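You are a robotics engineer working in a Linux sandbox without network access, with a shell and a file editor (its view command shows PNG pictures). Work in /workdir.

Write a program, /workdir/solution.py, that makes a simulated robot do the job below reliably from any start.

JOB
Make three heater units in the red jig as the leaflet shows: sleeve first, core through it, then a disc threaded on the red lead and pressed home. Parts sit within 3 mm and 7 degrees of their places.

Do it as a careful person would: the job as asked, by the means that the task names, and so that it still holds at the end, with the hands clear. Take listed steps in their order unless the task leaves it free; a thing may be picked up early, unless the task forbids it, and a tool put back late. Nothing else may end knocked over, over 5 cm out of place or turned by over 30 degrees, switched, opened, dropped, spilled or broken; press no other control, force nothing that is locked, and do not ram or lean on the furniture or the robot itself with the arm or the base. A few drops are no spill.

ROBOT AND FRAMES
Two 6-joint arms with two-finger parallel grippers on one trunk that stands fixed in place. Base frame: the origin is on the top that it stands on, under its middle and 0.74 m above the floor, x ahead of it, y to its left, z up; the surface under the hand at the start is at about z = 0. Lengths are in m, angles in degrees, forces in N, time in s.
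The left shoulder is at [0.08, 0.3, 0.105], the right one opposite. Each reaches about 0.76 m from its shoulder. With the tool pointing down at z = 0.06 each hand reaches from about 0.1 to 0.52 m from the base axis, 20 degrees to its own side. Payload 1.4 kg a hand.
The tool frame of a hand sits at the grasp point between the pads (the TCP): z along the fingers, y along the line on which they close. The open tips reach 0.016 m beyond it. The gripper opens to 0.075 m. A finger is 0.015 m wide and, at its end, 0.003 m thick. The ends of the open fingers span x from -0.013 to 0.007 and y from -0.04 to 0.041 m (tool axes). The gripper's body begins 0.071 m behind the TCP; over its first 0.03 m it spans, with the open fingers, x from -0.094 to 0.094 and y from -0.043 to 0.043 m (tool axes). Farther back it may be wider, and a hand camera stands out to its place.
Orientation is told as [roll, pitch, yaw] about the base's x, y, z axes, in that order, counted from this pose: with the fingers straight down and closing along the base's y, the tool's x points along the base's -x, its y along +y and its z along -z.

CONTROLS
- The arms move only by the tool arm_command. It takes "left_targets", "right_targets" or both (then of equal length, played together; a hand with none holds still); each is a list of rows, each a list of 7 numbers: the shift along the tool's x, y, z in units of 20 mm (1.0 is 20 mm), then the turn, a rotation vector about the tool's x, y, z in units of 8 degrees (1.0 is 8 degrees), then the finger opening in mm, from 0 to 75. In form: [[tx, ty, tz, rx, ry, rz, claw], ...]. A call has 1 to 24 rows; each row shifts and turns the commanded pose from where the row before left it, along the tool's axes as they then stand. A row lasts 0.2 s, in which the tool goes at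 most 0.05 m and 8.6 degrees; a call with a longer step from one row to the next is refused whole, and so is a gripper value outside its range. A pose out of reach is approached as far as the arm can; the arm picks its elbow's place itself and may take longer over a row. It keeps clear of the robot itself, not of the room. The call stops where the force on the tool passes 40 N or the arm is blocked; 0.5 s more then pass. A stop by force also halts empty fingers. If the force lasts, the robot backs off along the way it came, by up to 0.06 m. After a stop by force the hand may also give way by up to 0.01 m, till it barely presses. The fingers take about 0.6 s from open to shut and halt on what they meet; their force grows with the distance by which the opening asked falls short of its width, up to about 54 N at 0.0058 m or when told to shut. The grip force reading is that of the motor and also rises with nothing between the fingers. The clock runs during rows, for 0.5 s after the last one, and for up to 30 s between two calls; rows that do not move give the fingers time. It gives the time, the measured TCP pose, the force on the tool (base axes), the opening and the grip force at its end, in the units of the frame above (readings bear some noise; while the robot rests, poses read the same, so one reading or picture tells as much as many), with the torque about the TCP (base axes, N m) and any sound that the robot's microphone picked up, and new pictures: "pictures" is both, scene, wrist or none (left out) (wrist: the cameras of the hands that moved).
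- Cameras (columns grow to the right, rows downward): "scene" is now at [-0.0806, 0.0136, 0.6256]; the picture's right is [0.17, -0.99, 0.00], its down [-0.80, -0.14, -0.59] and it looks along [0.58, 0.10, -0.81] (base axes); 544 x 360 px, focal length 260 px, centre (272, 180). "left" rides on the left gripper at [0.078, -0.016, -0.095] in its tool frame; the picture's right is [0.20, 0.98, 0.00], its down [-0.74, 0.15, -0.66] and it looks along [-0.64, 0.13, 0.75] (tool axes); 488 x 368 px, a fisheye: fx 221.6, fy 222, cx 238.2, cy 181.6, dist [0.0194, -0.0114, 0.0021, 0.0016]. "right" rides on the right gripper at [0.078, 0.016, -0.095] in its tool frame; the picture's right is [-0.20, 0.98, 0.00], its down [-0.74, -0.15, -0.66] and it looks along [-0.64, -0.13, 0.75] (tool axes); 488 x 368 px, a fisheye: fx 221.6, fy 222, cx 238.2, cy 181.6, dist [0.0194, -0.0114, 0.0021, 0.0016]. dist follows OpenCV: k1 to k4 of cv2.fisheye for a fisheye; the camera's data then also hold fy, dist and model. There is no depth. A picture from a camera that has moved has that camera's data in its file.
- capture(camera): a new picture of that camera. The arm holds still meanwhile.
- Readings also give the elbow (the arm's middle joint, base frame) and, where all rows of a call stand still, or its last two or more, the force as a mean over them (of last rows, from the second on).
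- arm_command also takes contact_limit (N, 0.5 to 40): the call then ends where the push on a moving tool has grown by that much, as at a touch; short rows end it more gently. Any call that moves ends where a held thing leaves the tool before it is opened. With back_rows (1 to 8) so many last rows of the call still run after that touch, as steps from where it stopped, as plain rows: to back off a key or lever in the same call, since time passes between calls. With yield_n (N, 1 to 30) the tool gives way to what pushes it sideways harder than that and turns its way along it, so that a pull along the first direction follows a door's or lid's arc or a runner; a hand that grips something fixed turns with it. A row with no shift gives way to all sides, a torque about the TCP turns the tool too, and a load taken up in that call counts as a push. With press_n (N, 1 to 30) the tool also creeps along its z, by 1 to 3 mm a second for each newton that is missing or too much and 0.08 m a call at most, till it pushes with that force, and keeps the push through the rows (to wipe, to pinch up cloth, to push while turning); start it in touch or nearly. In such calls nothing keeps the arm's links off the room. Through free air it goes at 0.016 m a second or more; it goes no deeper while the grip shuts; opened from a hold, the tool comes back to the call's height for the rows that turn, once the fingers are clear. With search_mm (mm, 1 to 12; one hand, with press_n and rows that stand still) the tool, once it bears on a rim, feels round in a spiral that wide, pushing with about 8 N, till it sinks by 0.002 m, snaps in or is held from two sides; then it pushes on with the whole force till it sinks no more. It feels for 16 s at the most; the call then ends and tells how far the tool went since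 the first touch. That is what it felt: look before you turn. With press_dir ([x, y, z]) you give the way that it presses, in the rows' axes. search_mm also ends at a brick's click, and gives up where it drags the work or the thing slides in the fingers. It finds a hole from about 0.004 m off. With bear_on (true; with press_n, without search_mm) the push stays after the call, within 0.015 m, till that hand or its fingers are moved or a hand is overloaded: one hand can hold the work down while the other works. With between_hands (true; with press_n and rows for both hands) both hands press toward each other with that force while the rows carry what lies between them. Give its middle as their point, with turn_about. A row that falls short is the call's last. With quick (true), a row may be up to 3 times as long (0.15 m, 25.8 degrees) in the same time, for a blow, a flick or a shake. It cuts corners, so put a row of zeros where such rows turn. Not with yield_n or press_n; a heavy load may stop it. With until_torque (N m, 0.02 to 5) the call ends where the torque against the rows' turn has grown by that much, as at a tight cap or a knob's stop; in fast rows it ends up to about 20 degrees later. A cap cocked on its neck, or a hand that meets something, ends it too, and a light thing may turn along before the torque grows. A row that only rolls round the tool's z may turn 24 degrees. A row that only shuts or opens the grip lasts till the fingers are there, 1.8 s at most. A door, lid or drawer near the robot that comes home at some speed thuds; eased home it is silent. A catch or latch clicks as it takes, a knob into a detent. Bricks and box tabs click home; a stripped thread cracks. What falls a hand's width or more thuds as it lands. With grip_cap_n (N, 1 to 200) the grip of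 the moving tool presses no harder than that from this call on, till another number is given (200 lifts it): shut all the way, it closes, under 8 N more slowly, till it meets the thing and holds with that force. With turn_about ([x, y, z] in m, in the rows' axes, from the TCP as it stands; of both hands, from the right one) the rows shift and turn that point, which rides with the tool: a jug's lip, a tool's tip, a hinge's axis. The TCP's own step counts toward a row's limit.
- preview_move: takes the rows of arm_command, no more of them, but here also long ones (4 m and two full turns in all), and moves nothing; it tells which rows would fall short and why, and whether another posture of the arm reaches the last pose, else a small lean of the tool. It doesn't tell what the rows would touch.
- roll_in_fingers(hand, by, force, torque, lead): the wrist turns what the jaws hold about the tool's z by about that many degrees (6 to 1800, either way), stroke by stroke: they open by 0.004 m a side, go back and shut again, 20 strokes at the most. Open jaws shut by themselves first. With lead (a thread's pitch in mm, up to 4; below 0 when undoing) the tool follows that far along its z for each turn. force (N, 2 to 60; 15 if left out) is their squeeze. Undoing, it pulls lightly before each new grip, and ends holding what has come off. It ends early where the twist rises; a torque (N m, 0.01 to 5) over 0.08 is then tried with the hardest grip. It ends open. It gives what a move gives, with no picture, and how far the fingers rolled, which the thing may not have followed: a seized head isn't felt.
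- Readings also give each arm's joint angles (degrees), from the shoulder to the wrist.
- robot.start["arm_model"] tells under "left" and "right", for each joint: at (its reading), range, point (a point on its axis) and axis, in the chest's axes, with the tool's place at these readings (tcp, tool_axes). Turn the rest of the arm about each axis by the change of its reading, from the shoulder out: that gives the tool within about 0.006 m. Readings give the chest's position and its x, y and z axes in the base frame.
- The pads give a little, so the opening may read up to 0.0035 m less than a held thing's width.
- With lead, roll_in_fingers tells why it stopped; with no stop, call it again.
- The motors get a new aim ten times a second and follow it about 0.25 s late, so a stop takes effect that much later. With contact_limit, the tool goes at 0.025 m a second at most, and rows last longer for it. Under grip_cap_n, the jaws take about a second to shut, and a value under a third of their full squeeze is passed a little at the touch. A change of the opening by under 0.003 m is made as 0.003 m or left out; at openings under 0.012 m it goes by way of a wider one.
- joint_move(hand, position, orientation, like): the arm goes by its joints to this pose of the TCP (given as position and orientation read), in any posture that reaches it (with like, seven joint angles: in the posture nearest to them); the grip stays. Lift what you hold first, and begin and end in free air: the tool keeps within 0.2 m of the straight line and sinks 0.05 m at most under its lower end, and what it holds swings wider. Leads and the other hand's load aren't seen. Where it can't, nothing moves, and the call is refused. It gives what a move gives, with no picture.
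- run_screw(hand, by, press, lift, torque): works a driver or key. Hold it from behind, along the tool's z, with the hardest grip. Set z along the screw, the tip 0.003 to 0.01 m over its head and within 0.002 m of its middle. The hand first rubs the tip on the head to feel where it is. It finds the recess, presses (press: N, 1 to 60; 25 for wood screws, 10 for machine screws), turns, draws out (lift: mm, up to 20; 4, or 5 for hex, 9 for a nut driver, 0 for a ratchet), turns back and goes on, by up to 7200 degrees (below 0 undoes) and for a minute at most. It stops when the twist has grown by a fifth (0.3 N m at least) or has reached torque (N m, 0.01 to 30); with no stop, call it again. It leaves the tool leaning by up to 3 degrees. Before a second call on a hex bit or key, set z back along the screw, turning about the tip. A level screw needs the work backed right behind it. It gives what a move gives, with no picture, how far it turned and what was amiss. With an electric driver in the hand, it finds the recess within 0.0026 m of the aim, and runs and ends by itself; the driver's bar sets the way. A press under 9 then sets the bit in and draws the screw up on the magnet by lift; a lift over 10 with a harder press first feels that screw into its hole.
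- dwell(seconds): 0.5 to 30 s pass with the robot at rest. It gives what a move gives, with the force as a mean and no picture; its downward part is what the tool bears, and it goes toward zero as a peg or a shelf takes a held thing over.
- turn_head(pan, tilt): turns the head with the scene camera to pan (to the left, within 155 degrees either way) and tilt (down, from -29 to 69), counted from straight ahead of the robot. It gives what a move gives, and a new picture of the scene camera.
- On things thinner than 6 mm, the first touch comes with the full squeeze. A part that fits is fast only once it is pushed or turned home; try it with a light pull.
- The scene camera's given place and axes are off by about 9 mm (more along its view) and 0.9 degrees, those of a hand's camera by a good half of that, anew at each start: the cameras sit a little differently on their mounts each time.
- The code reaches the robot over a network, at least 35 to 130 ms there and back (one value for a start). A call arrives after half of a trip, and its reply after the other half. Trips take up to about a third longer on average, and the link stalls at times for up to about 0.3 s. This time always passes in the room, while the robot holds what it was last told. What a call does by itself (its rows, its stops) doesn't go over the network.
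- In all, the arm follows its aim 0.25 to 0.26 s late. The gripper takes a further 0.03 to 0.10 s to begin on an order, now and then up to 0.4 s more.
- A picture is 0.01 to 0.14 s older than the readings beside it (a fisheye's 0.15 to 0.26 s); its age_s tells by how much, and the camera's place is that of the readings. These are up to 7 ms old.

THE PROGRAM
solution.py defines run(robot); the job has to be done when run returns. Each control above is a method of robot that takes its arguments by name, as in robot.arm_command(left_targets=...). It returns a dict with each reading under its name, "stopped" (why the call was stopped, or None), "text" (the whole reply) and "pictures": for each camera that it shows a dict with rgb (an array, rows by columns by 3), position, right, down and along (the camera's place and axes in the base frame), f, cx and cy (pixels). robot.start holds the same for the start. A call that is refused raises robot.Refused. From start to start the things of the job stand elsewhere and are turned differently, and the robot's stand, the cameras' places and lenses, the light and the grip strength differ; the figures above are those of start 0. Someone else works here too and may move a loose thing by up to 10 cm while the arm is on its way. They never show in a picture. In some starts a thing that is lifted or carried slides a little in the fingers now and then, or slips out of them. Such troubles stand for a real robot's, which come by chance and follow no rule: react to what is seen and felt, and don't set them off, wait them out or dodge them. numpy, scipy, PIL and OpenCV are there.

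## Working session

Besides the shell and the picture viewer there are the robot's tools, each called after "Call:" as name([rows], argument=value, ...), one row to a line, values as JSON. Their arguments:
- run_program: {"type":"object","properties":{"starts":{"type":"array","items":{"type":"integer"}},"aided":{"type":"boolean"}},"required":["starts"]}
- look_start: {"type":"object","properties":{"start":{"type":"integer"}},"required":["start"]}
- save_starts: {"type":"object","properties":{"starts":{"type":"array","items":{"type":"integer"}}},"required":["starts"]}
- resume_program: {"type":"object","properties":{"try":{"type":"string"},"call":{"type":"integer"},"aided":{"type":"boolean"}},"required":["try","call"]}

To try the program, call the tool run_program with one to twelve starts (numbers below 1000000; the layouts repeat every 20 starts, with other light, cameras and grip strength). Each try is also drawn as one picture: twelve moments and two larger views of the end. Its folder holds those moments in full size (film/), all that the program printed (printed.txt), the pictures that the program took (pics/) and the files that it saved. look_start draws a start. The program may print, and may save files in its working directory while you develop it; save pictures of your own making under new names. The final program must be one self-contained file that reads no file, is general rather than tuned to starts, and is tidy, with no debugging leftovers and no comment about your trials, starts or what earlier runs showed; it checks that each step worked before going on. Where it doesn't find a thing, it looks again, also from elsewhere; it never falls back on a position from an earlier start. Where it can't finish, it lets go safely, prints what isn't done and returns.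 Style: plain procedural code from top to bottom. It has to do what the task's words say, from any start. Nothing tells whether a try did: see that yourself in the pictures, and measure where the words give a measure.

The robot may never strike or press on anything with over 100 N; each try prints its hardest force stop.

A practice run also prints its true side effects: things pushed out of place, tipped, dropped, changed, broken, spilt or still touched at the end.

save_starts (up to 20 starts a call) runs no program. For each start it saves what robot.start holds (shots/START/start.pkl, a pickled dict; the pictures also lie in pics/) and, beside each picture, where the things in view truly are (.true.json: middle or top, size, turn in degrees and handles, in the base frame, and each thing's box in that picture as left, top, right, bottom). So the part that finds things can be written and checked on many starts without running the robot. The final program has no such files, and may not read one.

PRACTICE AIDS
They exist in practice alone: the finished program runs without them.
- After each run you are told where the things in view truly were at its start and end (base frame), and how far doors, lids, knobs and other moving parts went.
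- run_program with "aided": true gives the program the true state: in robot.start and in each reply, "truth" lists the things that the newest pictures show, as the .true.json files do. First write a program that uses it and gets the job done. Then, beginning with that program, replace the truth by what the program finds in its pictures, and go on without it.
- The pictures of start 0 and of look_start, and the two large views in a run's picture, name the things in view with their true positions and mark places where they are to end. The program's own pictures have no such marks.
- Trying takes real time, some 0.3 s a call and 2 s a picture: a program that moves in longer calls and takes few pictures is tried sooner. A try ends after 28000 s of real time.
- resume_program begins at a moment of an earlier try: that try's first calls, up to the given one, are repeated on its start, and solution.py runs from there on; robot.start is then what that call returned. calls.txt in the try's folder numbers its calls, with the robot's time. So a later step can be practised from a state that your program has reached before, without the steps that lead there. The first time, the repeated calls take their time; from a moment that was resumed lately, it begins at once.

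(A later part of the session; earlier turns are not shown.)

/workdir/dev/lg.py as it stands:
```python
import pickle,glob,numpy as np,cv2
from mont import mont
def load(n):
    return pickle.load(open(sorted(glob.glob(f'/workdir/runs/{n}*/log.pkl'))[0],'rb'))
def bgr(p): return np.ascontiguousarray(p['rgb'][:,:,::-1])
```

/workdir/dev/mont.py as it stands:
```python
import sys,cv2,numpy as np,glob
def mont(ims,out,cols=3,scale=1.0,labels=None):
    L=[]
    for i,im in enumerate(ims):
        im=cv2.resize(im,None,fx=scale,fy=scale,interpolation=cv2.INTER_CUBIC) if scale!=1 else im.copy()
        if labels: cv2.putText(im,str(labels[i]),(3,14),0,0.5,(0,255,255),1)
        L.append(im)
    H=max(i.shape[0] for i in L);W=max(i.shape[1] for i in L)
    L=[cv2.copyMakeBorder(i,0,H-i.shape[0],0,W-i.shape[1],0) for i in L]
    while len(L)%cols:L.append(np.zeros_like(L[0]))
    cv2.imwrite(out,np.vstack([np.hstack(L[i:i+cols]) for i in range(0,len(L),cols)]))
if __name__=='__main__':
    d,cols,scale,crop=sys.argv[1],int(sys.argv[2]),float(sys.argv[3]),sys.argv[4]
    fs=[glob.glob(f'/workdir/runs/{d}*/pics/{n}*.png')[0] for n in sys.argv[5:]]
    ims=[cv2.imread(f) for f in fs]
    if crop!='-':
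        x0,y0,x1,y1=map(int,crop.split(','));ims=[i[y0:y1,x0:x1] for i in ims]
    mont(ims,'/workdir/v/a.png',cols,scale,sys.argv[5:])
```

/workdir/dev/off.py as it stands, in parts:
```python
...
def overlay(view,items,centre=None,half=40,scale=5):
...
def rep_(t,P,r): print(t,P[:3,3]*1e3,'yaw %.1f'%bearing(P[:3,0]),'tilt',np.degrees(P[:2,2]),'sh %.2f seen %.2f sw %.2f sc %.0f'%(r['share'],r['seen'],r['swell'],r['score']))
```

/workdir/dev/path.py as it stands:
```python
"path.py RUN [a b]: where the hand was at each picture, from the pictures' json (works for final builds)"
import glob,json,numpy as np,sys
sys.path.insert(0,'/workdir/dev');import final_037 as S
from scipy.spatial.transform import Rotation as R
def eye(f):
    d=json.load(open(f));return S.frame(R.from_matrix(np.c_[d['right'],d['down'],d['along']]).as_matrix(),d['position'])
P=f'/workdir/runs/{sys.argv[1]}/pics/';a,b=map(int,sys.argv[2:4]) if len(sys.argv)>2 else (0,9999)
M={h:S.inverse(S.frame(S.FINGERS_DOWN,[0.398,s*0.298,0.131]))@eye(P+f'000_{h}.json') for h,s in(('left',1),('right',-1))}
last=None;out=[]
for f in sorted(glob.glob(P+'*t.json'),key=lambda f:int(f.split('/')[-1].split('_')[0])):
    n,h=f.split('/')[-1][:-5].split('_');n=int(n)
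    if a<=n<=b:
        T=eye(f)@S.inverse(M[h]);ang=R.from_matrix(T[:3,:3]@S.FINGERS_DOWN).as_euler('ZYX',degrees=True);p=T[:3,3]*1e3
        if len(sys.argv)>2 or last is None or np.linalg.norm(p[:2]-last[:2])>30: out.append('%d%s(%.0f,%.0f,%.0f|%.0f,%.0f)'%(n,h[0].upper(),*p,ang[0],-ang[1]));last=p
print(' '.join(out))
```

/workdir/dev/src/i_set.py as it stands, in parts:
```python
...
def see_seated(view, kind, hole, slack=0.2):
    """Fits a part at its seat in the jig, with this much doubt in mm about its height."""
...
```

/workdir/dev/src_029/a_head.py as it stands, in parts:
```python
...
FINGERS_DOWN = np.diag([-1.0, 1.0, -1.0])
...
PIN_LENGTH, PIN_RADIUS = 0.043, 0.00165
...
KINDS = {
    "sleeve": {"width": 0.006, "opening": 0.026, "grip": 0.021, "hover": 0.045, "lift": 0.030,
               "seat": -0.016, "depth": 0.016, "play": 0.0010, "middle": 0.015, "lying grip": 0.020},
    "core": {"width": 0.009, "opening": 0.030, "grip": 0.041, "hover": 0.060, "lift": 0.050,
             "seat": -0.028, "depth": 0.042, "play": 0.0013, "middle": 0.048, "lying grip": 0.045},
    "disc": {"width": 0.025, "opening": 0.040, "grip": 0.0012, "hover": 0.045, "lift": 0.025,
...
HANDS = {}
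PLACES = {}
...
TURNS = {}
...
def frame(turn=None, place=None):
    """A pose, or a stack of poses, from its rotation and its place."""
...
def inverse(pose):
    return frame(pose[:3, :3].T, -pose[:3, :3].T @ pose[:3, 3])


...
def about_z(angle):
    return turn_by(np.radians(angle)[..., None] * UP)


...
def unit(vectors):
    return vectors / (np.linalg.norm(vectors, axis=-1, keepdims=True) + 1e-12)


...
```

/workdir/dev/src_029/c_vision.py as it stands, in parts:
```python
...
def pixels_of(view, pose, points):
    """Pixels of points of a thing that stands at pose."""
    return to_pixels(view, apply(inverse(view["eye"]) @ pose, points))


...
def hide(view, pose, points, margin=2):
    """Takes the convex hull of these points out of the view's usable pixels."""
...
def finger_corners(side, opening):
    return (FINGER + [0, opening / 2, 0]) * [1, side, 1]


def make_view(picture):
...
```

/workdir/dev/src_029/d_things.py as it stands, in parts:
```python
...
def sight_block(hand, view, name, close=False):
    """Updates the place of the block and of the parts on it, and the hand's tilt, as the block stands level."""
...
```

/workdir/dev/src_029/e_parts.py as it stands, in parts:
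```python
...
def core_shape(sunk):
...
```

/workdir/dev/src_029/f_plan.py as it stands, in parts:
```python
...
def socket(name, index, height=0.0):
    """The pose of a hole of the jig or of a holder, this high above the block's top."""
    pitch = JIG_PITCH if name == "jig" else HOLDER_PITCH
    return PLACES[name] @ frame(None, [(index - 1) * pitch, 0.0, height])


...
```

```bash
cd /workdir/dev; python path.py 040_start730503 445 530; echo; python path.py 040_start730503 690 800; echo; python path.py 040_start730503 138 285; cat off.py; cat src/g_survey.py
```

```text
445L(329,20,118|-15,13) 450L(331,21,71|-16,14) 452L(332,22,59|-15,14) 458L(177,245,134|-79,17) 460L(177,239,127|-79,16) 472L(163,238,84|-79,16) 479L(176,239,103|-79,16) 484L(177,238,102|-79,16) 509L(176,239,56|-78,16) 513L(176,237,114|-79,16) 516L(174,239,121|-54,13) 519L(176,239,121|-104,15) 524L(329,89,141|-38,15) 527L(310,44,141|-15,16)

691L(372,115,124|-32,23) 695L(373,117,68|-32,24) 698L(373,116,57|-32,24) 703L(168,233,140|1,24) 705L(175,239,126|1,24) 716L(174,225,84|0,24) 725L(176,237,103|2,25) 732L(177,238,100|2,25) 735L(177,238,100|2,26) 745L(176,243,82|1,26) 747L(170,246,123|1,24) 756L(176,227,84|0,24) 766L(176,237,103|2,23) 773L(176,238,101|2,23) 780L(176,238,100|1,23) 787L(176,238,100|1,23) 790L(176,238,100|1,24) 792L(175,245,122|1,23)

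140L(176,130,99|-19,19) 143L(179,131,91|-19,18) 154L(182,144,65|-19,18) 158L(177,132,71|-19,18) 166L(179,132,69|-19,18) 173L(177,134,65|-19,18) 176L(178,135,92|-19,18) 187L(182,143,65|-19,18) 194L(177,131,70|-19,17) 196L(178,131,70|-19,18) 198L(178,132,69|-19,18) 204L(177,133,65|-19,18) 207L(177,132,94|-19,18) 219L(182,144,65|-19,18) 226L(177,132,70|-19,17) 228L(177,132,69|-19,18) 230L(177,133,69|-19,18) 236L(177,134,65|-19,18) 238L(177,133,93|-19,18) 249L(182,145,65|-19,18) 254L(178,131,71|-19,18) 258L(179,131,68|-19,18) 272L(178,131,49|-19,17) 276L(180,133,110|-19,17) 283L(98,-99,90|-17,14)
import glob,pickle,time
from lg import *
for f in sorted(glob.glob('/workdir/dev/src/*.py')): exec(compile(open(f).read(),f,'exec'))
np.set_printoptions(precision=2,suppress=True,linewidth=200)
def overlay(view,items,centre=None,half=40,scale=5):
    im=np.ascontiguousarray(view['rgb'][:,:,::-1]).copy()
    if centre is None: x0,y0=0,0
    else:
        x0=int(np.clip(centre[0]-half,0,im.shape[1]-2*half));y0=int(np.clip(centre[1]-half,0,im.shape[0]-2*half));im=im[y0:y0+2*half,x0:x0+2*half]
    im=cv2.resize(im,None,fx=scale,fy=scale,interpolation=cv2.INTER_CUBIC)
    for shape,pose,col in items:
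        o=shape(view,apply(inverse(pose),view['eye'][:3,3]));px,n,seen=outline_pixels(view,pose,o)
        for p,s in zip(px,seen):
            q=(p-[x0,y0]+0.5)*scale-0.5
            if np.abs(q).max()<5000: cv2.circle(im,tuple(np.round(q*16).astype(int).tolist()),16 if scale>1.6 else 8,col if s else (255,0,255),-1,cv2.LINE_AA,4)
    return im
def relook(reply,hand):
    global take_picture
    LINK['reply']=reply
    take_picture=lambda c: make_view(reply['pictures'][c])
    return look(hand)
class Run:
    def __init__(s,n):
        s.d=sorted(glob.glob(f'/workdir/runs/{n}')+glob.glob(f'/workdir/runs/{n}_*'))[0];s.D=pickle.load(open(s.d+'/dbg.pkl','rb'))
        f=sorted(glob.glob(s.d+'/pics/*.png'),key=lambda f:(int(f.split('/')[-1].split('_')[0]),f));s.files=[x for x in f if not x.split('/')[-1].startswith('000_')]
    def view(s,n):
        p=s.D['pics'][n];v=make_view(dict(p,rgb=cv2.imread(s.files[s.D['caps'][n]])[:,:,::-1].copy()));v['eye']=p['eye'];v.pop('maps',0)
        for side in(-1,1):
            c=finger_corners(side,p['opening']);hide(v,v['tool'],c[[0,1,2,4,6]]);hide(v,v['tool'],c[2:])
        PLACES.update(p['places']);h=p['hand'];HANDS.setdefault(h,dict(base=np.array([0.06,0.3 if h=='left' else -0.3,0]),tilt=np.eye(3)))
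        return v
def rep_(t,P,r): print(t,P[:3,3]*1e3,'yaw %.1f'%bearing(P[:3,0]),'tilt',np.degrees(P[:2,2]),'sh %.2f seen %.2f sw %.2f sc %.0f'%(r['share'],r['seen'],r['swell'],r['score']))
# ---------------------------------------------------------------- finding things

def rest(hand, yaw):
    base = HANDS[hand]["base"]
    yaw *= np.sign(base[1])
    travel(hand, frame(hand_axes(yaw, 20), base + about_z(yaw) @ [0.27, 0.0, 0.16]))
    HANDS[hand]["busy"] = False


def use(hand):
    """Sends the other hand to rest on its own side, so that this one has the table to itself."""
    for other, state in HANDS.items():
        if other != hand and state["busy"]:
            near = np.linalg.norm((PLACES["jig"][:3, 3] - state["base"])[:2])
            rest(other, np.interp(near, (0.15, 0.35), (70, 30)))
        state["busy"] = other == hand


def hands_near(place):
    """The hand that sees this place best, and the other one too if the place is awkward for it."""
    misfits = {hand: abs(np.linalg.norm((place - state["base"])[:2]) - 0.28) for hand, state in HANDS.items()}
    hands = sorted(HANDS, key=misfits.get)
    return hands if misfits[hands[0]] > 0.08 else hands[:1]


def look_down_on(hand, place, turn=0.0):
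    """A picture from high above the place."""
    use(hand)
    out = (place - HANDS[hand]["base"]) * [1, 1, 0]
    far = np.clip(np.linalg.norm(out) - 0.03, 0.2, 0.46)
    lean = np.interp(np.linalg.norm(out) - far, (-0.08, 0.03, 0.2), (0, 18, 35))
    travel(hand, frame(hand_axes(bearing(out) + turn, lean), HANDS[hand]["base"] + far * unit(out) + 0.14 * UP))
    return look(hand)


def spot_in_scenes(views, name, centre=(0.3, 0.12), span=0.45, avoid=()):
    """The best match for a block in these scene pictures. The newest one counts most."""
    found = [spot_block(view, name, np.array(centre), span, avoid) for view in views]
    return max([(pose, score - 0.1) for pose, score in found[:-1]] + found[-1:], key=lambda match: match[1])


def overview(views):
    """The rough places of all blocks, or None. While an arm hides one, both swing away for another picture."""
    for yaw in (None, 75, 10):
        for hand in HANDS if yaw else ():
            rest(hand, yaw)
        views = views + [take_picture("scene")]
        found = {name: spot_in_scenes(views, name) for name in ("jig", "tray")}
        first = spot_in_scenes(views, "sleeve holder")[0][:2, 3]
        second = spot_in_scenes(views, "sleeve holder", avoid=[first])[0][:2, 3]
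        for name, place in zip(("sleeve holder", "core holder"), sorted((first, second), key=lambda p: p[0])):
            found[name] = spot_in_scenes(views, name, place, 0.02)
        if all(score > (0.55 if "holder" in name else 0.35) for name, (_, score) in found.items()):
            return {name: pose for name, (pose, _) in found.items()}
    return None


def survey(hand, name):
    """Looks for a block from above, round where it was last seen. Returns the picture, or None."""
    others = [PLACES[other][:3, 3] for other in BLOCKS if other != name]
    for count, turn in enumerate((0, 35, -35, 0, 35)):
        if count == 3:
            use(None)
            PLACES[name] = (overview([]) or PLACES)[name]
        view = look_down_on(hand, PLACES[name][:3, 3], turn)
        pose, score = spot_block(view, name, PLACES[name][:3, 3], 0.13, others)
        if score < 0.3:
            continue
        moved = apart(pose, PLACES[name])
        PLACES[name] = pose @ frame(about_z(0 if pose[:3, 0] @ PLACES[name][:3, 0] > 0 else 180))
        if moved < 0.05 and (name == "tray" or sight_block(hand, view, name)):
            return view
    return None


def in_holder(view, kind, index):
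    """The pose of the part in this hole of its holder, or None if the hole is empty."""
    name = kind + " holder"
    sunk = BLOCKS[name][3] - FLOOR
    doubt = spread((0.8, 0.8, 0.3), (1.5, 1.5, 12 if kind == "core" else 1))
    pose, report = see_part(view, kind, socket(name, index, -sunk), doubt, sunk + MM)
    return pose if report["share"] > 0.45 else None


def take_stock(kind, hand=None):
    """Finds the parts of this kind that are still to be fitted."""
    name = "tray" if kind == "disc" else kind + " holder"
    view = survey(hand or hands_near(PLACES[name][:3, 3])[0], name)
    if view is None:
        STOCK[kind] = []
    elif kind == "disc":
        STOCK[kind] = spot_discs(view, PLACES[name][:3, 3], 0.14, FLOOR)
    else:
        STOCK[kind] = [pose for pose in (in_holder(view, kind, k) for k in range(3)) if pose is not None]


def find_things():
    """The first look round. Each hand sees a block, which also tells it which way is up."""
    places = overview([make_view(LINK["robot"].start["pictures"]["scene"])])
    if places is None:
        return False
    PLACES.update(places)
    LINK["last seen"] = places["jig"][:3, 3]
    if survey("left", "jig") is None and survey("right", "jig") is None:
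        return False
    for _ in range(2):
        take_stock("sleeve", "right")
        take_stock("core")
        if STOCK["sleeve"] or STOCK["core"]:
            return True
        PLACES["sleeve holder"], PLACES["core holder"] = PLACES["core holder"], PLACES["sleeve holder"]
    return False


def hide_post(view, pose, half_width, height):
    hide(view, pose, np.vstack([CORNERS * half_width, CORNERS * half_width + height * UP]))


def hide_known(view, radius):
    """Masks what could pass for a fallen part: the jig's label and brackets, and the parts that stand in holes."""
    length, width, _, top = BLOCKS["jig"]
    side = apply(inverse(PLACES["jig"]), view["eye"][:3, 3])[1]
    if abs(side) > width / 2:
        hide(view, PLACES["jig"], list(itertools.product((-0.05, 0.05), (np.sign(side) * width / 2,), (-top, -0.016))))
    for end in (-1, 1):
        hide_post(view, PLACES["jig"] @ frame(None, [end * (length / 2 + 0.010), 0.0, -top]), 0.012, 0.008)
    for hole, count in enumerate(UNITS):
        hide_post(view, socket("jig", hole), radius if count else 2 * MM, STANDING[count])
    for kind, height in (("sleeve", 0.018), ("core", 0.063)):
        for part in STOCK[kind]:
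            hide_post(view, socket(kind + " holder", holder_hole(kind, part)), 5 * MM, height)


def block_under(point):
    return next((name for name in BLOCKS if outside(name, point) < 0), None)


def lies_in_the_open(view, foot):
    """True if this point is clear of the robot, and the picture shows round it the surface that should be there."""
    surface = colour_maps(view)[block_under(foot) or "table"]
    to_robot = min(np.linalg.norm((foot - state["base"])[:2]) for state in HANDS.values())
    return to_robot > 0.09 and plan_view(view, surface, foot[2], foot, 0.022, 2 * MM)[0].mean() > 0.25


def spot_strays(hand, kind, place, turn):
    """Looks down on a place for fallen parts. Returns their poses, each with a score."""
    view, feet = look_down_on(hand, place, turn), points_round(place * [1, 1, 0], 0.13)
    for name in ("sleeve holder", "core holder", "jig"):
        if outside(name, place) < 0.08:
            sight_block(hand, view, name)
    hide_known(view, DISC_RADIUS if kind == "disc" else 5 * MM)
    if kind == "disc":
        found = [(disc, 1.0) for level in [0.0, *map(floor_on, BLOCKS)] for disc in spot_discs(view, place, 0.15, level)
                 if ground(disc[:3, 3]) == level and all(apart(disc, other) > 0.02 for other in STOCK[kind])]
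    else:
        feet[:, 2] = ground(feet)
        found = spot_loose(view, kind, feet, np.arange(0, 360, 2.5) if kind == "core" else np.arange(0, 180, 5.0))
        found += spot_loose(view, kind, feet, [None]) if kind == "sleeve" else []
    return [(pose, score) for pose, score in found if lies_in_the_open(view, foot_of(kind, pose))]


def find_stray(kind):
    """Searches round where a part was last seen, then between the blocks, until two pictures agree on it."""
    jig = PLACES["jig"][:3, 3]
    places = [jig + share * (PLACES[name][:3, 3] - jig) for name in BLOCKS if name != "jig" for share in (0.5, 1.0)]
    start, seen, pairs = LINK["last seen"], [], []
    for count, place in enumerate([start] + sorted(places + [jig], key=lambda place: np.linalg.norm(place - start))):
        for hand, turn in itertools.product(hands_near(place), (30, -30, 0)):
            found = spot_strays(hand, kind, place, turn)
            pairs += [(pose, score + other_score) for pose, score in found for other, other_score in seen
                      if np.linalg.norm(foot_of(kind, pose) - foot_of(kind, other)) < 0.010
                      and abs(pose[:3, 2] @ other[:3, 2]) > 0.97]
            seen += found
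            pose, score = max(pairs, key=lambda pair: pair[1], default=(None, 0.0))
            if score > (1.5, 1.35, 1.2)[min(count, 2)]:
                return [pose]
    return []
```

```bash
cd /workdir/dev; cat > /tmp/m.py <<'EOF'
import cv2,numpy as np,sys
P='/workdir/runs/040_start730503/pics/'
ims=[cv2.imread(P+f'{n:03d}_left.png') for n in (509,513,516,519)]
for im,n in zip(ims,(509,513,516,519)): cv2.putText(im,str(n),(5,20),0,0.7,(0,255,255),2)
cv2.imwrite('/workdir/v/a.png',cv2.resize(np.vstack([np.hstack(ims[:2]),np.hstack(ims[2:])]),None,fx=1.4,fy=1.4,interpolation=cv2.INTER_CUBIC))
EOF
python /tmp/m.py; cat src/c_vision.py
```

```text
# ---------------------------------------------------------------- pictures

def to_pixels(view, points):
    """Pixels of points given in the camera's frame."""
    centre = np.array([view["cx"], view["cy"]])
    if "dist" not in view:
        return points[..., :2] / np.maximum(points[..., 2:], MM) * view["f"] + centre
    radius = np.hypot(points[..., 0], points[..., 1]) + 1e-12
    angle = np.arctan2(radius, points[..., 2])
    bent = angle * np.polyval([*view["dist"][::-1], 1.0], angle ** 2)
    return points[..., :2] * (bent / radius)[..., None] * [view["f"], view["fy"]] + centre


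def pixels_of(view, pose, points):
    """Pixels of points of a thing that stands at pose."""
    return to_pixels(view, apply(inverse(view["eye"]) @ pose, points))


def sample(image, pixels, how=cv2.INTER_LINEAR):
    pixels = np.atleast_2d(pixels).astype(np.float32)
    values = cv2.remap(image, pixels[..., 0], pixels[..., 1], how)
    return values.reshape(pixels.shape[:-1] + image.shape[2:])


def hide(view, pose, points, margin=2):
    """Takes the convex hull of these points out of the view's usable pixels."""
    points = np.asarray(points)
    between = points[:, None, None] + np.linspace(0, 1, 5)[:, None] * (points[:, None] - points[:, None, None])
    hull = cv2.convexHull(np.round(pixels_of(view, pose, between.reshape(-1, 3))).astype(np.int32))
    cv2.fillConvexPoly(view["clear"], hull, 0)
    cv2.polylines(view["clear"], [hull], True, 0, 2 * margin)


def finger_corners(side, opening):
    return (FINGER + [0, opening / 2, 0]) * [1, side, 1]


def make_view(picture):
    view = dict(picture, image=picture["rgb"].astype(np.float32), slopes={})
    axes = Rotation.from_matrix(np.c_[picture["right"], picture["down"], picture["along"]]).as_matrix()
    view["eye"] = frame(axes, picture["position"])
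    view["clear"] = np.zeros(picture["rgb"].shape[:2], np.uint8)
    view["clear"][3:-3, 3:-3] = 1
    if "dist" in view:
        rows, columns = np.indices(view["clear"].shape)
        view["clear"][(np.hypot(columns - view["cx"], rows - view["cy"]) > 236) | (rows > 300)] = 0
    return view


def take_picture(camera):
    return make_view(LINK["robot"].capture(camera=camera)["pictures"][camera])


def look(hand):
    """A picture of the hand's camera, with its true mount and with the fingers masked."""
    view = take_picture(hand)
    view["tool"] = tool_pose(hand)
    view["eye"] = view["tool"] @ HANDS[hand]["mount"]
    for side in (-1, 1):
        corners = finger_corners(side, LINK["reply"][hand + "_opening"])
        hide(view, view["tool"], corners[[0, 1, 2, 4, 6]])
        hide(view, view["tool"], corners[2:])
    return view


# ---------------------------------------------------------------- matching outlines to edges
# An outline has one row per point: its place, its direction (anticlockwise round the thing as the
# camera sees it) and the mix of red, green and blue that falls on leaving the thing. A mix of
# zeros stands for any change of colour.

BLOOM = 0.3
REDDER = np.array([0.7, -0.7, 0.0])
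BRIGHTER = np.array([0.5, 0.5, 0.5])
PALER = np.array([0.0, 0.7, 0.7])
ANY_CHANGE = np.zeros(3)


def line(a, b, count, mix):
    a, b = np.asarray(a, float), np.asarray(b, float)
    places = a + ((np.arange(count) + 0.5) / count)[:, None] * (b - a)
    return np.c_[places, np.tile(unit(b - a), (count, 1)), np.tile(mix, (count, 1))]


def arc(radius, height, first, last, count, mix):
    angles = np.radians(np.linspace(first, last, count))
    c, s, zero = np.cos(angles), np.sin(angles), np.zeros(count)
    return np.c_[radius * c, radius * s, zero + height, -s, c, zero, np.tile(mix, (count, 1))]


def flanks(eye, radius, low, high, count, mix):
    """The two sides of an upright cylinder."""
    side = radius * np.cross(UP, unit(eye * [1, 1, 0]))
    return np.vstack([line(side + low * UP, side + high * UP, count, mix),
                      line(high * UP - side, low * UP - side, count, mix)])


def outline_pixels(view, pose, outline):
    """Where an outline shows, its outward normals there, and which of its points can be seen."""
    pixels = pixels_of(view, pose, outline[:, :3])
    along = unit(pixels_of(view, pose, outline[:, :3] + 0.1 * MM * outline[:, 3:6]) - pixels)
    return pixels, along[:, ::-1] * [-1, 1], sample(view["clear"], pixels, cv2.INTER_NEAREST) > 0


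def fall(slopes, mix):
    return np.where(mix.any(-1), -(slopes * mix).sum(-1), 0.8 * np.linalg.norm(slopes, axis=-1))


def nearest_edges(view, pixels, normals, mix, reach):
    """Offset along each normal to the best edge within reach, in pixels, and that edge's strength."""
    steps = np.arange(-reach - 2, reach + 2.01, 0.5)
    across = pixels[:, None] + steps[:, None] * normals[:, None]
    along = normals[:, None, ::-1] * [1, -1]
    colours = sum(sample(view["image"], across + k * along, cv2.INTER_CUBIC) for k in (-1, 0, 1)) / 3
    strength = fall(2 * ndimage.gaussian_filter1d(colours, 1.4, axis=1, order=1), mix[:, None])[:, 3:-3]
    steps = steps[4:-4]
    before, here, after = strength[:, :-2], strength[:, 1:-1], strength[:, 2:]
    peaks = np.where((here >= before) & (here > after), here, 0.0)
    best = np.arange(len(pixels)), np.argmax(peaks * np.exp(-0.5 * (steps / reach) ** 2), axis=1)
    bend = np.minimum((before - 2 * here + after)[best], -1e-6)
    return steps[best[1]] + np.clip(0.25 * (before - after)[best] / bend, -0.25, 0.25), peaks[best]


def rough_scores(view, poses, outline, blur, faint):
    """How well the outline lies on edges of the blurred picture, for many poses at once."""
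    if blur not in view["slopes"]:
        soft = cv2.GaussianBlur(view["image"], (0, 0), blur)
        view["slopes"][blur] = [cv2.Sobel(soft, cv2.CV_32F, *d) * blur / 8 * view["clear"][..., None]
                                for d in ((1, 0), (0, 1))]
    _, normals, _ = outline_pixels(view, poses[0], outline)
    pixels = pixels_of(view, poses, outline[:, :3])
    slopes = sum(sample(image, pixels) * normals[:, k, None] for k, image in enumerate(view["slopes"][blur]))
    strength = fall(slopes, outline[:, 6:])
    return (strength / (np.abs(strength) + 2 * faint)).sum(axis=1)


def refine(views, shape, pose, guess, doubt, faint):
    """Least-squares fit of the outline to the nearest edges. Returns the pose and a report.

    Bright things look a little too large, so the outline may also swell by part of a pixel.
    """
    swell, doubt = BLOOM, np.r_[doubt, 0.2]
    for reach in (4, 3, 2, 2):
        found = []
        for view in views:
            outline = shape(view, apply(inverse(pose), view["eye"][:3, 3]))
            pixels, normals, seen = outline_pixels(view, pose, outline)
            offsets, strength = nearest_edges(view, pixels + swell * normals, normals, outline[:, 6:], reach)
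            edges = pixels + (swell + offsets)[:, None] * normals
            found.append((view, outline[:, :3], edges, normals, seen, strength))
        seen, strength = (np.concatenate([f[k] for f in found]) for k in (4, 5))
        usable = seen * np.clip(strength / faint - 0.5, 0, 1)
        for _ in range(3):
            poses = pose @ nudge(np.vstack([np.zeros(6), 1e-6 * np.eye(6)]))
            misses = np.hstack([((pixels_of(f[0], poses, f[1]) - f[2]) * f[3]).sum(-1) for f in found]) + swell
            slopes = np.vstack([(misses[1:] - misses[0]) / 1e-6, np.ones(len(seen))])
            agree = usable / (1 + (misses[0] / (0.3 * reach)) ** 2)
            weights = agree / 0.5 ** 2
            off = np.r_[step_of(inverse(guess) @ pose), swell - BLOOM]
            certainty = (slopes * weights) @ slopes.T + np.diag(doubt ** -2.0)
            step = -np.linalg.solve(certainty, (slopes * weights) @ misses[0] + off / doubt ** 2)
            pose, swell = pose @ nudge(step[:6]), swell + step[6]
    return pose, {"share": agree.sum() / max(seen.sum(), 1), "seen": seen.mean(), "swell": swell,
                  "score": agree.sum() - 0.5 * (seen - agree).sum() - 0.5 * ((off / doubt) ** 2).sum()}


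def fit(views, shape, guess, doubt, faint=4.0, blurs=()):
    """Finds the pose of a shape near guess. With blurs, it first tries many poses within the doubt."""
    starts = [guess]
    if blurs:
        random = np.random.default_rng(0)
        outlines = [shape(view, apply(inverse(guess), view["eye"][:3, 3])) for view in views]
        best, width = np.zeros((1, 6)), 1.1 * doubt
        for blur in blurs:
            steps = np.vstack([best, best[random.integers(len(best), size=1500)]
                               + width * random.standard_normal((1500, 6))])
            poses = guess @ nudge(steps)
            scores = sum(rough_scores(v, poses, o, blur, faint) for v, o in zip(views, outlines))
            best = steps[np.argsort(0.2 * ((steps / doubt) ** 2).sum(axis=1) - scores)[:20]]
            width = 0.45 * width
        starts += list(guess @ nudge(best[[0, 1, 3, 7]]))
    return max((refine(views, shape, start, guess, doubt, faint) for start in starts), key=lambda f: f[1]["score"])
```

View /workdir/v/a.png

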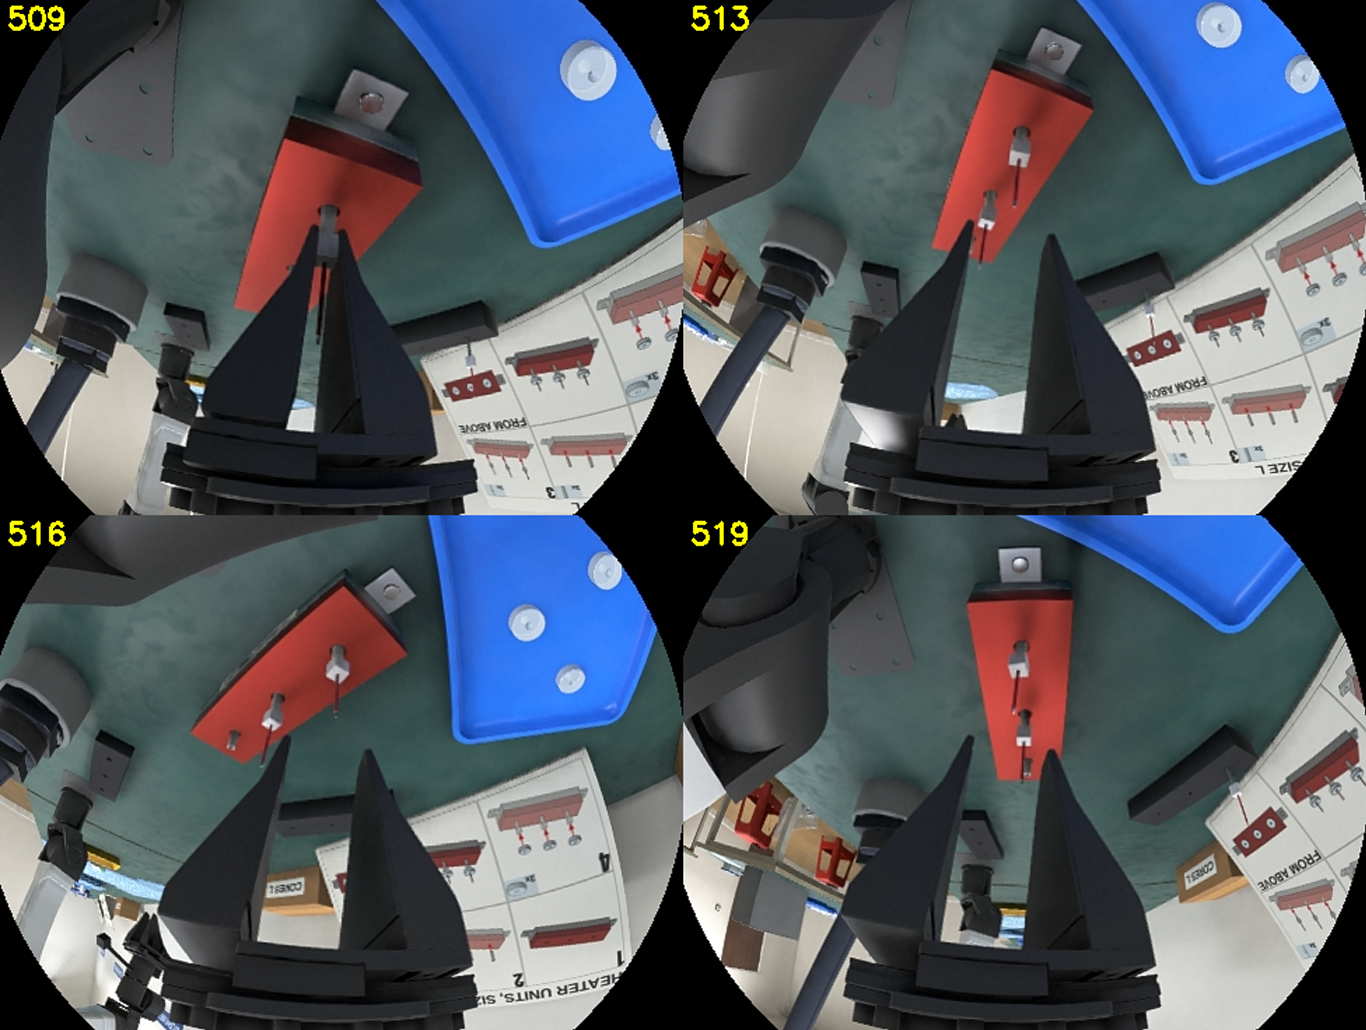

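```bash
cd /workdir/dev; cat > raw.py <<'EOF'
"offline views from a final-build run (no debug data)"
from off import *
import json
def raw_view(run,n,hand='left',opening=0.030):
    P=f'/workdir/runs/{run}/pics/'
    def pic(n):
        d=json.load(open(P+f'{n:03d}_{hand}.json'));d['rgb']=cv2.imread(P+f'{n:03d}_{hand}.png')[:,:,::-1].copy();return make_view(d)
    s=1 if hand=='left' else -1
    M=inverse(frame(FINGERS_DOWN,[0.398,s*0.298,0.131]))@pic(0)['eye']
    v=pic(n);v['tool']=v['eye']@inverse(M)
    for side in(-1,1):
        c=finger_corners(side,opening);hide(v,v['tool'],c[[0,1,2,4,6]]);hide(v,v['tool'],c[2:])
    HANDS[hand]=dict(base=np.array([0.06,0.3*s,0]),tilt=np.eye(3))
    return v
EOF
cat > /tmp/t.py <<'EOF'
from raw import *
ims=[]
for n in (513,516,519):
    v=raw_view('040_start730503',n)
    PLACES['jig']=frame(about_z(-90.),[0.177,0.18,0.032]);TURNS[0]=-79+90
    for k in range(3): ok=sight_block('left',v,'jig')
    print(n,ok,PLACES['jig'][:3,3],unit((v['eye']-socket('jig',0))[:3,3])[2])
    p,r=see_seated(v,'core',0,1.5);seat=socket('jig',0,KINDS['core']['seat'])
    rep_('core',p,r);print((p-seat)[:3,3]*1e3)
    ims.append(overlay(v,[(core_shape(PIN_LENGTH),p,(0,255,0))],pixels_of(v,p,[[0,0,0.06]])[0],40,5))
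cv2.imwrite('/workdir/v/a.png',np.hstack(ims))
EOF
PYTHONPATH=. python /tmp/t.py
```

```text
Traceback (most recent call last):
  File "/tmp/t.py", line 1, in <module>
    from raw import *
  File "/workdir/dev/raw.py", line 2, in <module>
    from off import *
  File "/workdir/dev/off.py", line 2, in <module>
    from lg import *
  File "/workdir/dev/lg.py", line 1, in <module>
    import pickle,glob,numpy as np,cv2
ModuleNotFoundError: No module named 'cv2'
```

View /workdir/v/a.png

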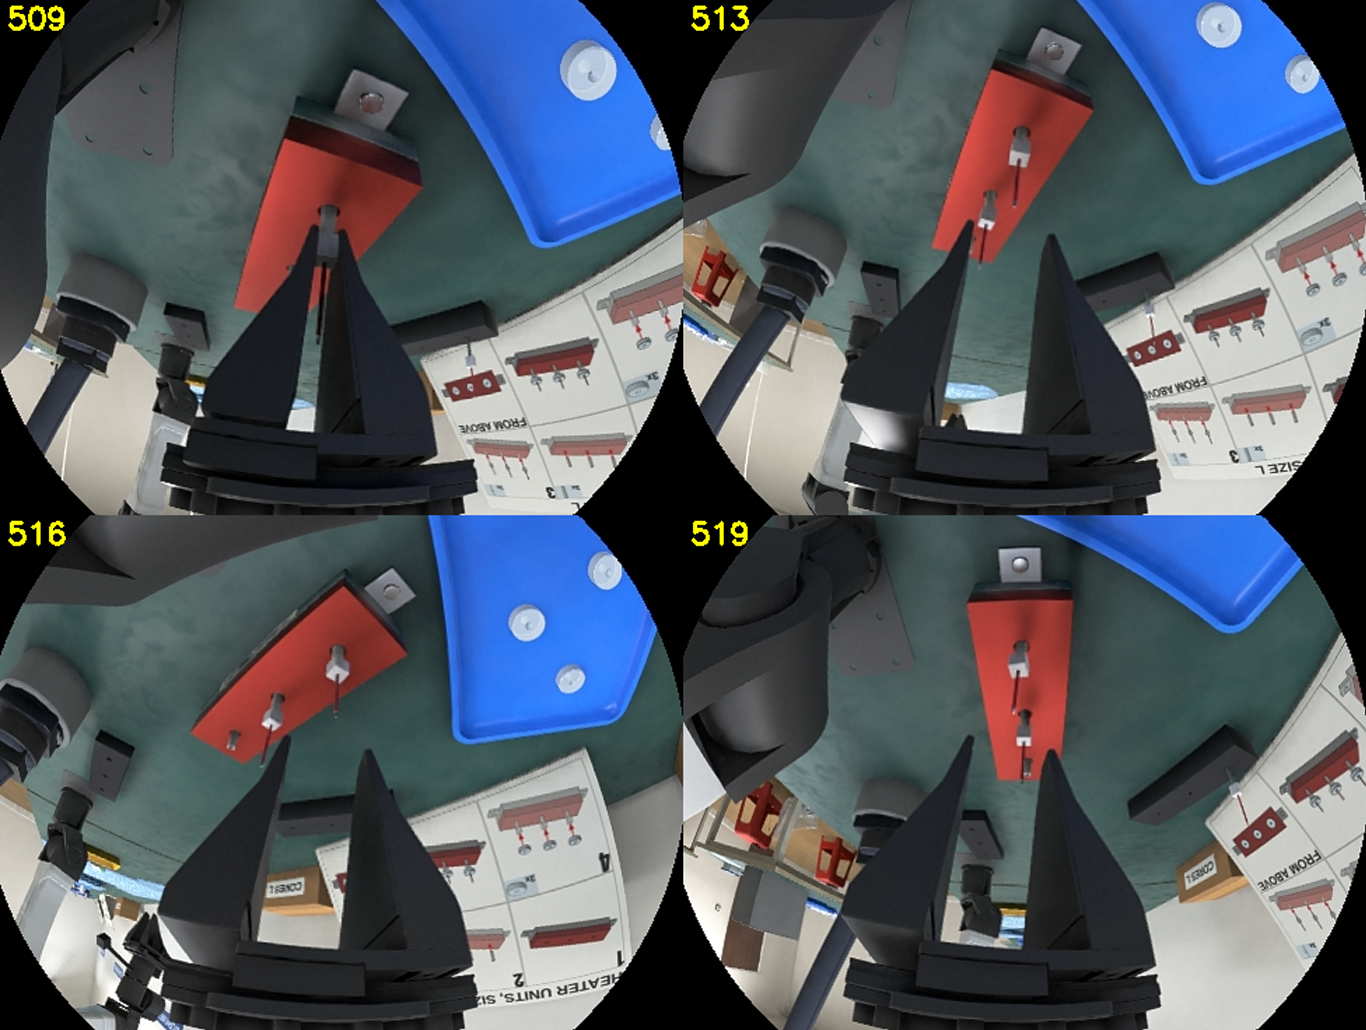

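```bash
cd /workdir/dev; cp /tmp/t.py t_seat.py; python t_seat.py
```

```text
513 True [0.17 0.18 0.04] 0.811278881178531
core [170.45 237.37  10.2 ] yaw -81.4 tilt [2.87 1.7 ] sh 0.57 seen 1.00 sw 0.14 sc 17
[-2.51 -0.92 -2.19]
516 True [0.17 0.18 0.04] 0.8333593218928536
core [173.47 236.36  10.53] yaw -76.6 tilt [-0.71  2.2 ] sh 0.63 seen 1.00 sw 0.28 sc 30
[ 0.6  -0.77 -1.75]
519 True [0.17 0.19 0.04] 0.837596049329056
core [171.89 240.65   9.86] yaw -84.8 tilt [ 2.01 -0.08] sh 0.55 seen 1.00 sw 0.37 sc 16
[-2.24  0.52 -2.23]
```

View /workdir/v/a.png

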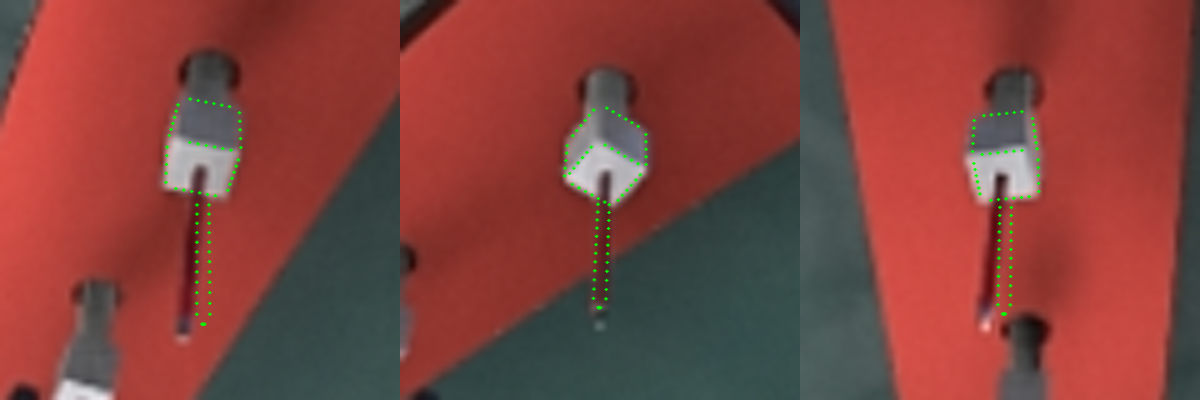

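```bash
cd /workdir/dev; cat lg.py; ls ../runs | awk -F_ '{print $1}' | uniq -c | tr '\n' ' '; ls ../runs/*/dbg.pkl | awk -F/ '{print substr($3,1,3)}' | uniq -c | tr '\n' ' '; grep -A12 "> is_seated core" ../runs/039_start2/log.txt | cut -c1-200 | head -20; python - <<'EOF'
import pickle
D=pickle.load(open('/workdir/runs/039_start2/dbg.pkl','rb'))
n=sorted(D['truth'])[300]
print([t for t in D['truth'][n] if 'core' in t['name']][:1])
EOF
nproc
```

```text
import pickle,glob,numpy as np,cv2
from mont import mont
def load(n):
    return pickle.load(open(sorted(glob.glob(f'/workdir/runs/{n}*/log.pkl'))[0],'rb'))
def bgr(p): return np.ascontiguousarray(p['rgb'][:,:,::-1])
      1 003       1 004       1 005       1 006       1 007       1 008       1 009       1 010       1 011       1 012       3 013       3 014       6 015       6 016      12 017      12 018       8 019       6 020       6 021       6 022      12 023       2 024       8 025       1 026       1 027      12 028      12 029      12 030      12 031      12 032       1 033       1 034       1 035       1 036      12 037       1 038       3 039      12 040       1 006       1 007       1 008       1 009       1 010       1 011       1 012       3 013       6 015       6 016      12 017      12 018       8 019       6 020       6 021       6 022      12 023       8 025       1 027      12 028      12 031       1 033       3 039 298 324.1 > is_seated core {cost:2.691 hand:right source:<479.9 -219.3 6.0|y-91.4 z-1.4,1.0> pick:[-1.244 30] hole:2 set:[-1.116 30]}
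299 324.1   fit pic299 block_shape step [-0.46  0.23  1.37] [0.46 0.05 0.27] sh 0.93 seen 1.00 sw 0.25 sc 127
299 324.1   fit pic299 block_shape step [ 1.62 -1.68  3.4 ] [0.45 0.05 1.81] sh 0.93 seen 1.00 sw 0.25 sc 127
299 324.1   fit pic299 core step [-0.01 -0.78  0.24] [ 0.05  0.12 -1.88] sh 0.94 seen 1.00 sw 0.47 sc 60
299 324.1 < is_seated True
299 324.1 > choose_grip core [0 1]
299 324.1 < choose_grip {cost:1.395 hand:right source:<476.0 -271.1 6.0|y-88.1 z2.0,1.7> pick:[1.882 25] hole:1 set:[-1.181 25]}
299 324.1 > pick core {cost:1.395 hand:right source:<476.0 -271.1 6.0|y-88.1 z2.0,1.7> pick:[1.882 25] hole:1 set:[-1.181 25]}
300 330.7   . right 24 lag [-1.25  0.1   1.07] [1 0 0.1] 0.03 0
301 331.5   . right 1 lag [-1.25  0.5   0.97] [0.2 -0.1 0.2] 0.03 0
302 331.5   fit pic302 block_shape step [ 0.69 -0.36 -0.69] [0.24 0.67 1.3 ] sh 0.85 seen 1.00 sw -0.15 sc 100
302 331.5   fit pic302 block_shape step [2.37 5.73 1.33] [0.25 0.67 0.56] sh 0.85 seen 1.00 sw -0.15 sc 100
302 331.5   fit pic302 core step [-0.09 -0.14  0.02] [-2.01 -1.56  7.82] sh 0.84 seen 1.00 sw 0.40 sc 64
--
398 421.4 > is_seated core {cost:1.395 hand:right source:<477.7 -273.5 4.1|y-84.7 z2.0,1.6> pick:[1.882 25] hole:1 set:[-1.181 25]}
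399 421.4   fit pic399 block_shape step [-0.31  0.03  1.  ] [ 0.62 -0.13 -0.12] sh 0.90 seen 1.00 sw 0.24 sc 121
399 421.4   fit pic399 block_shape step [1.56 2.13 2.78] [ 0.62 -0.14  1.96] sh 0.90 seen 1.00 sw 0.25 sc 121
399 421.4   fit pic399 core step [ 0.07 -0.81  0.32] [ 0.15  0.09 -0.47] sh 0.87 seen 1.00 sw 0.44 sc 53
399 421.4 < is_seated True
399 421.4 > choose_grip core [0]
[{'name': 'large core', 'centre': [0.48, -0.168, 0.047], 'size': [0.009, 0.009, 0.085], 'yaw': -99.0, 'tilt': 2, 'foot_top_z': [0.004, 0.089]}]
2
```

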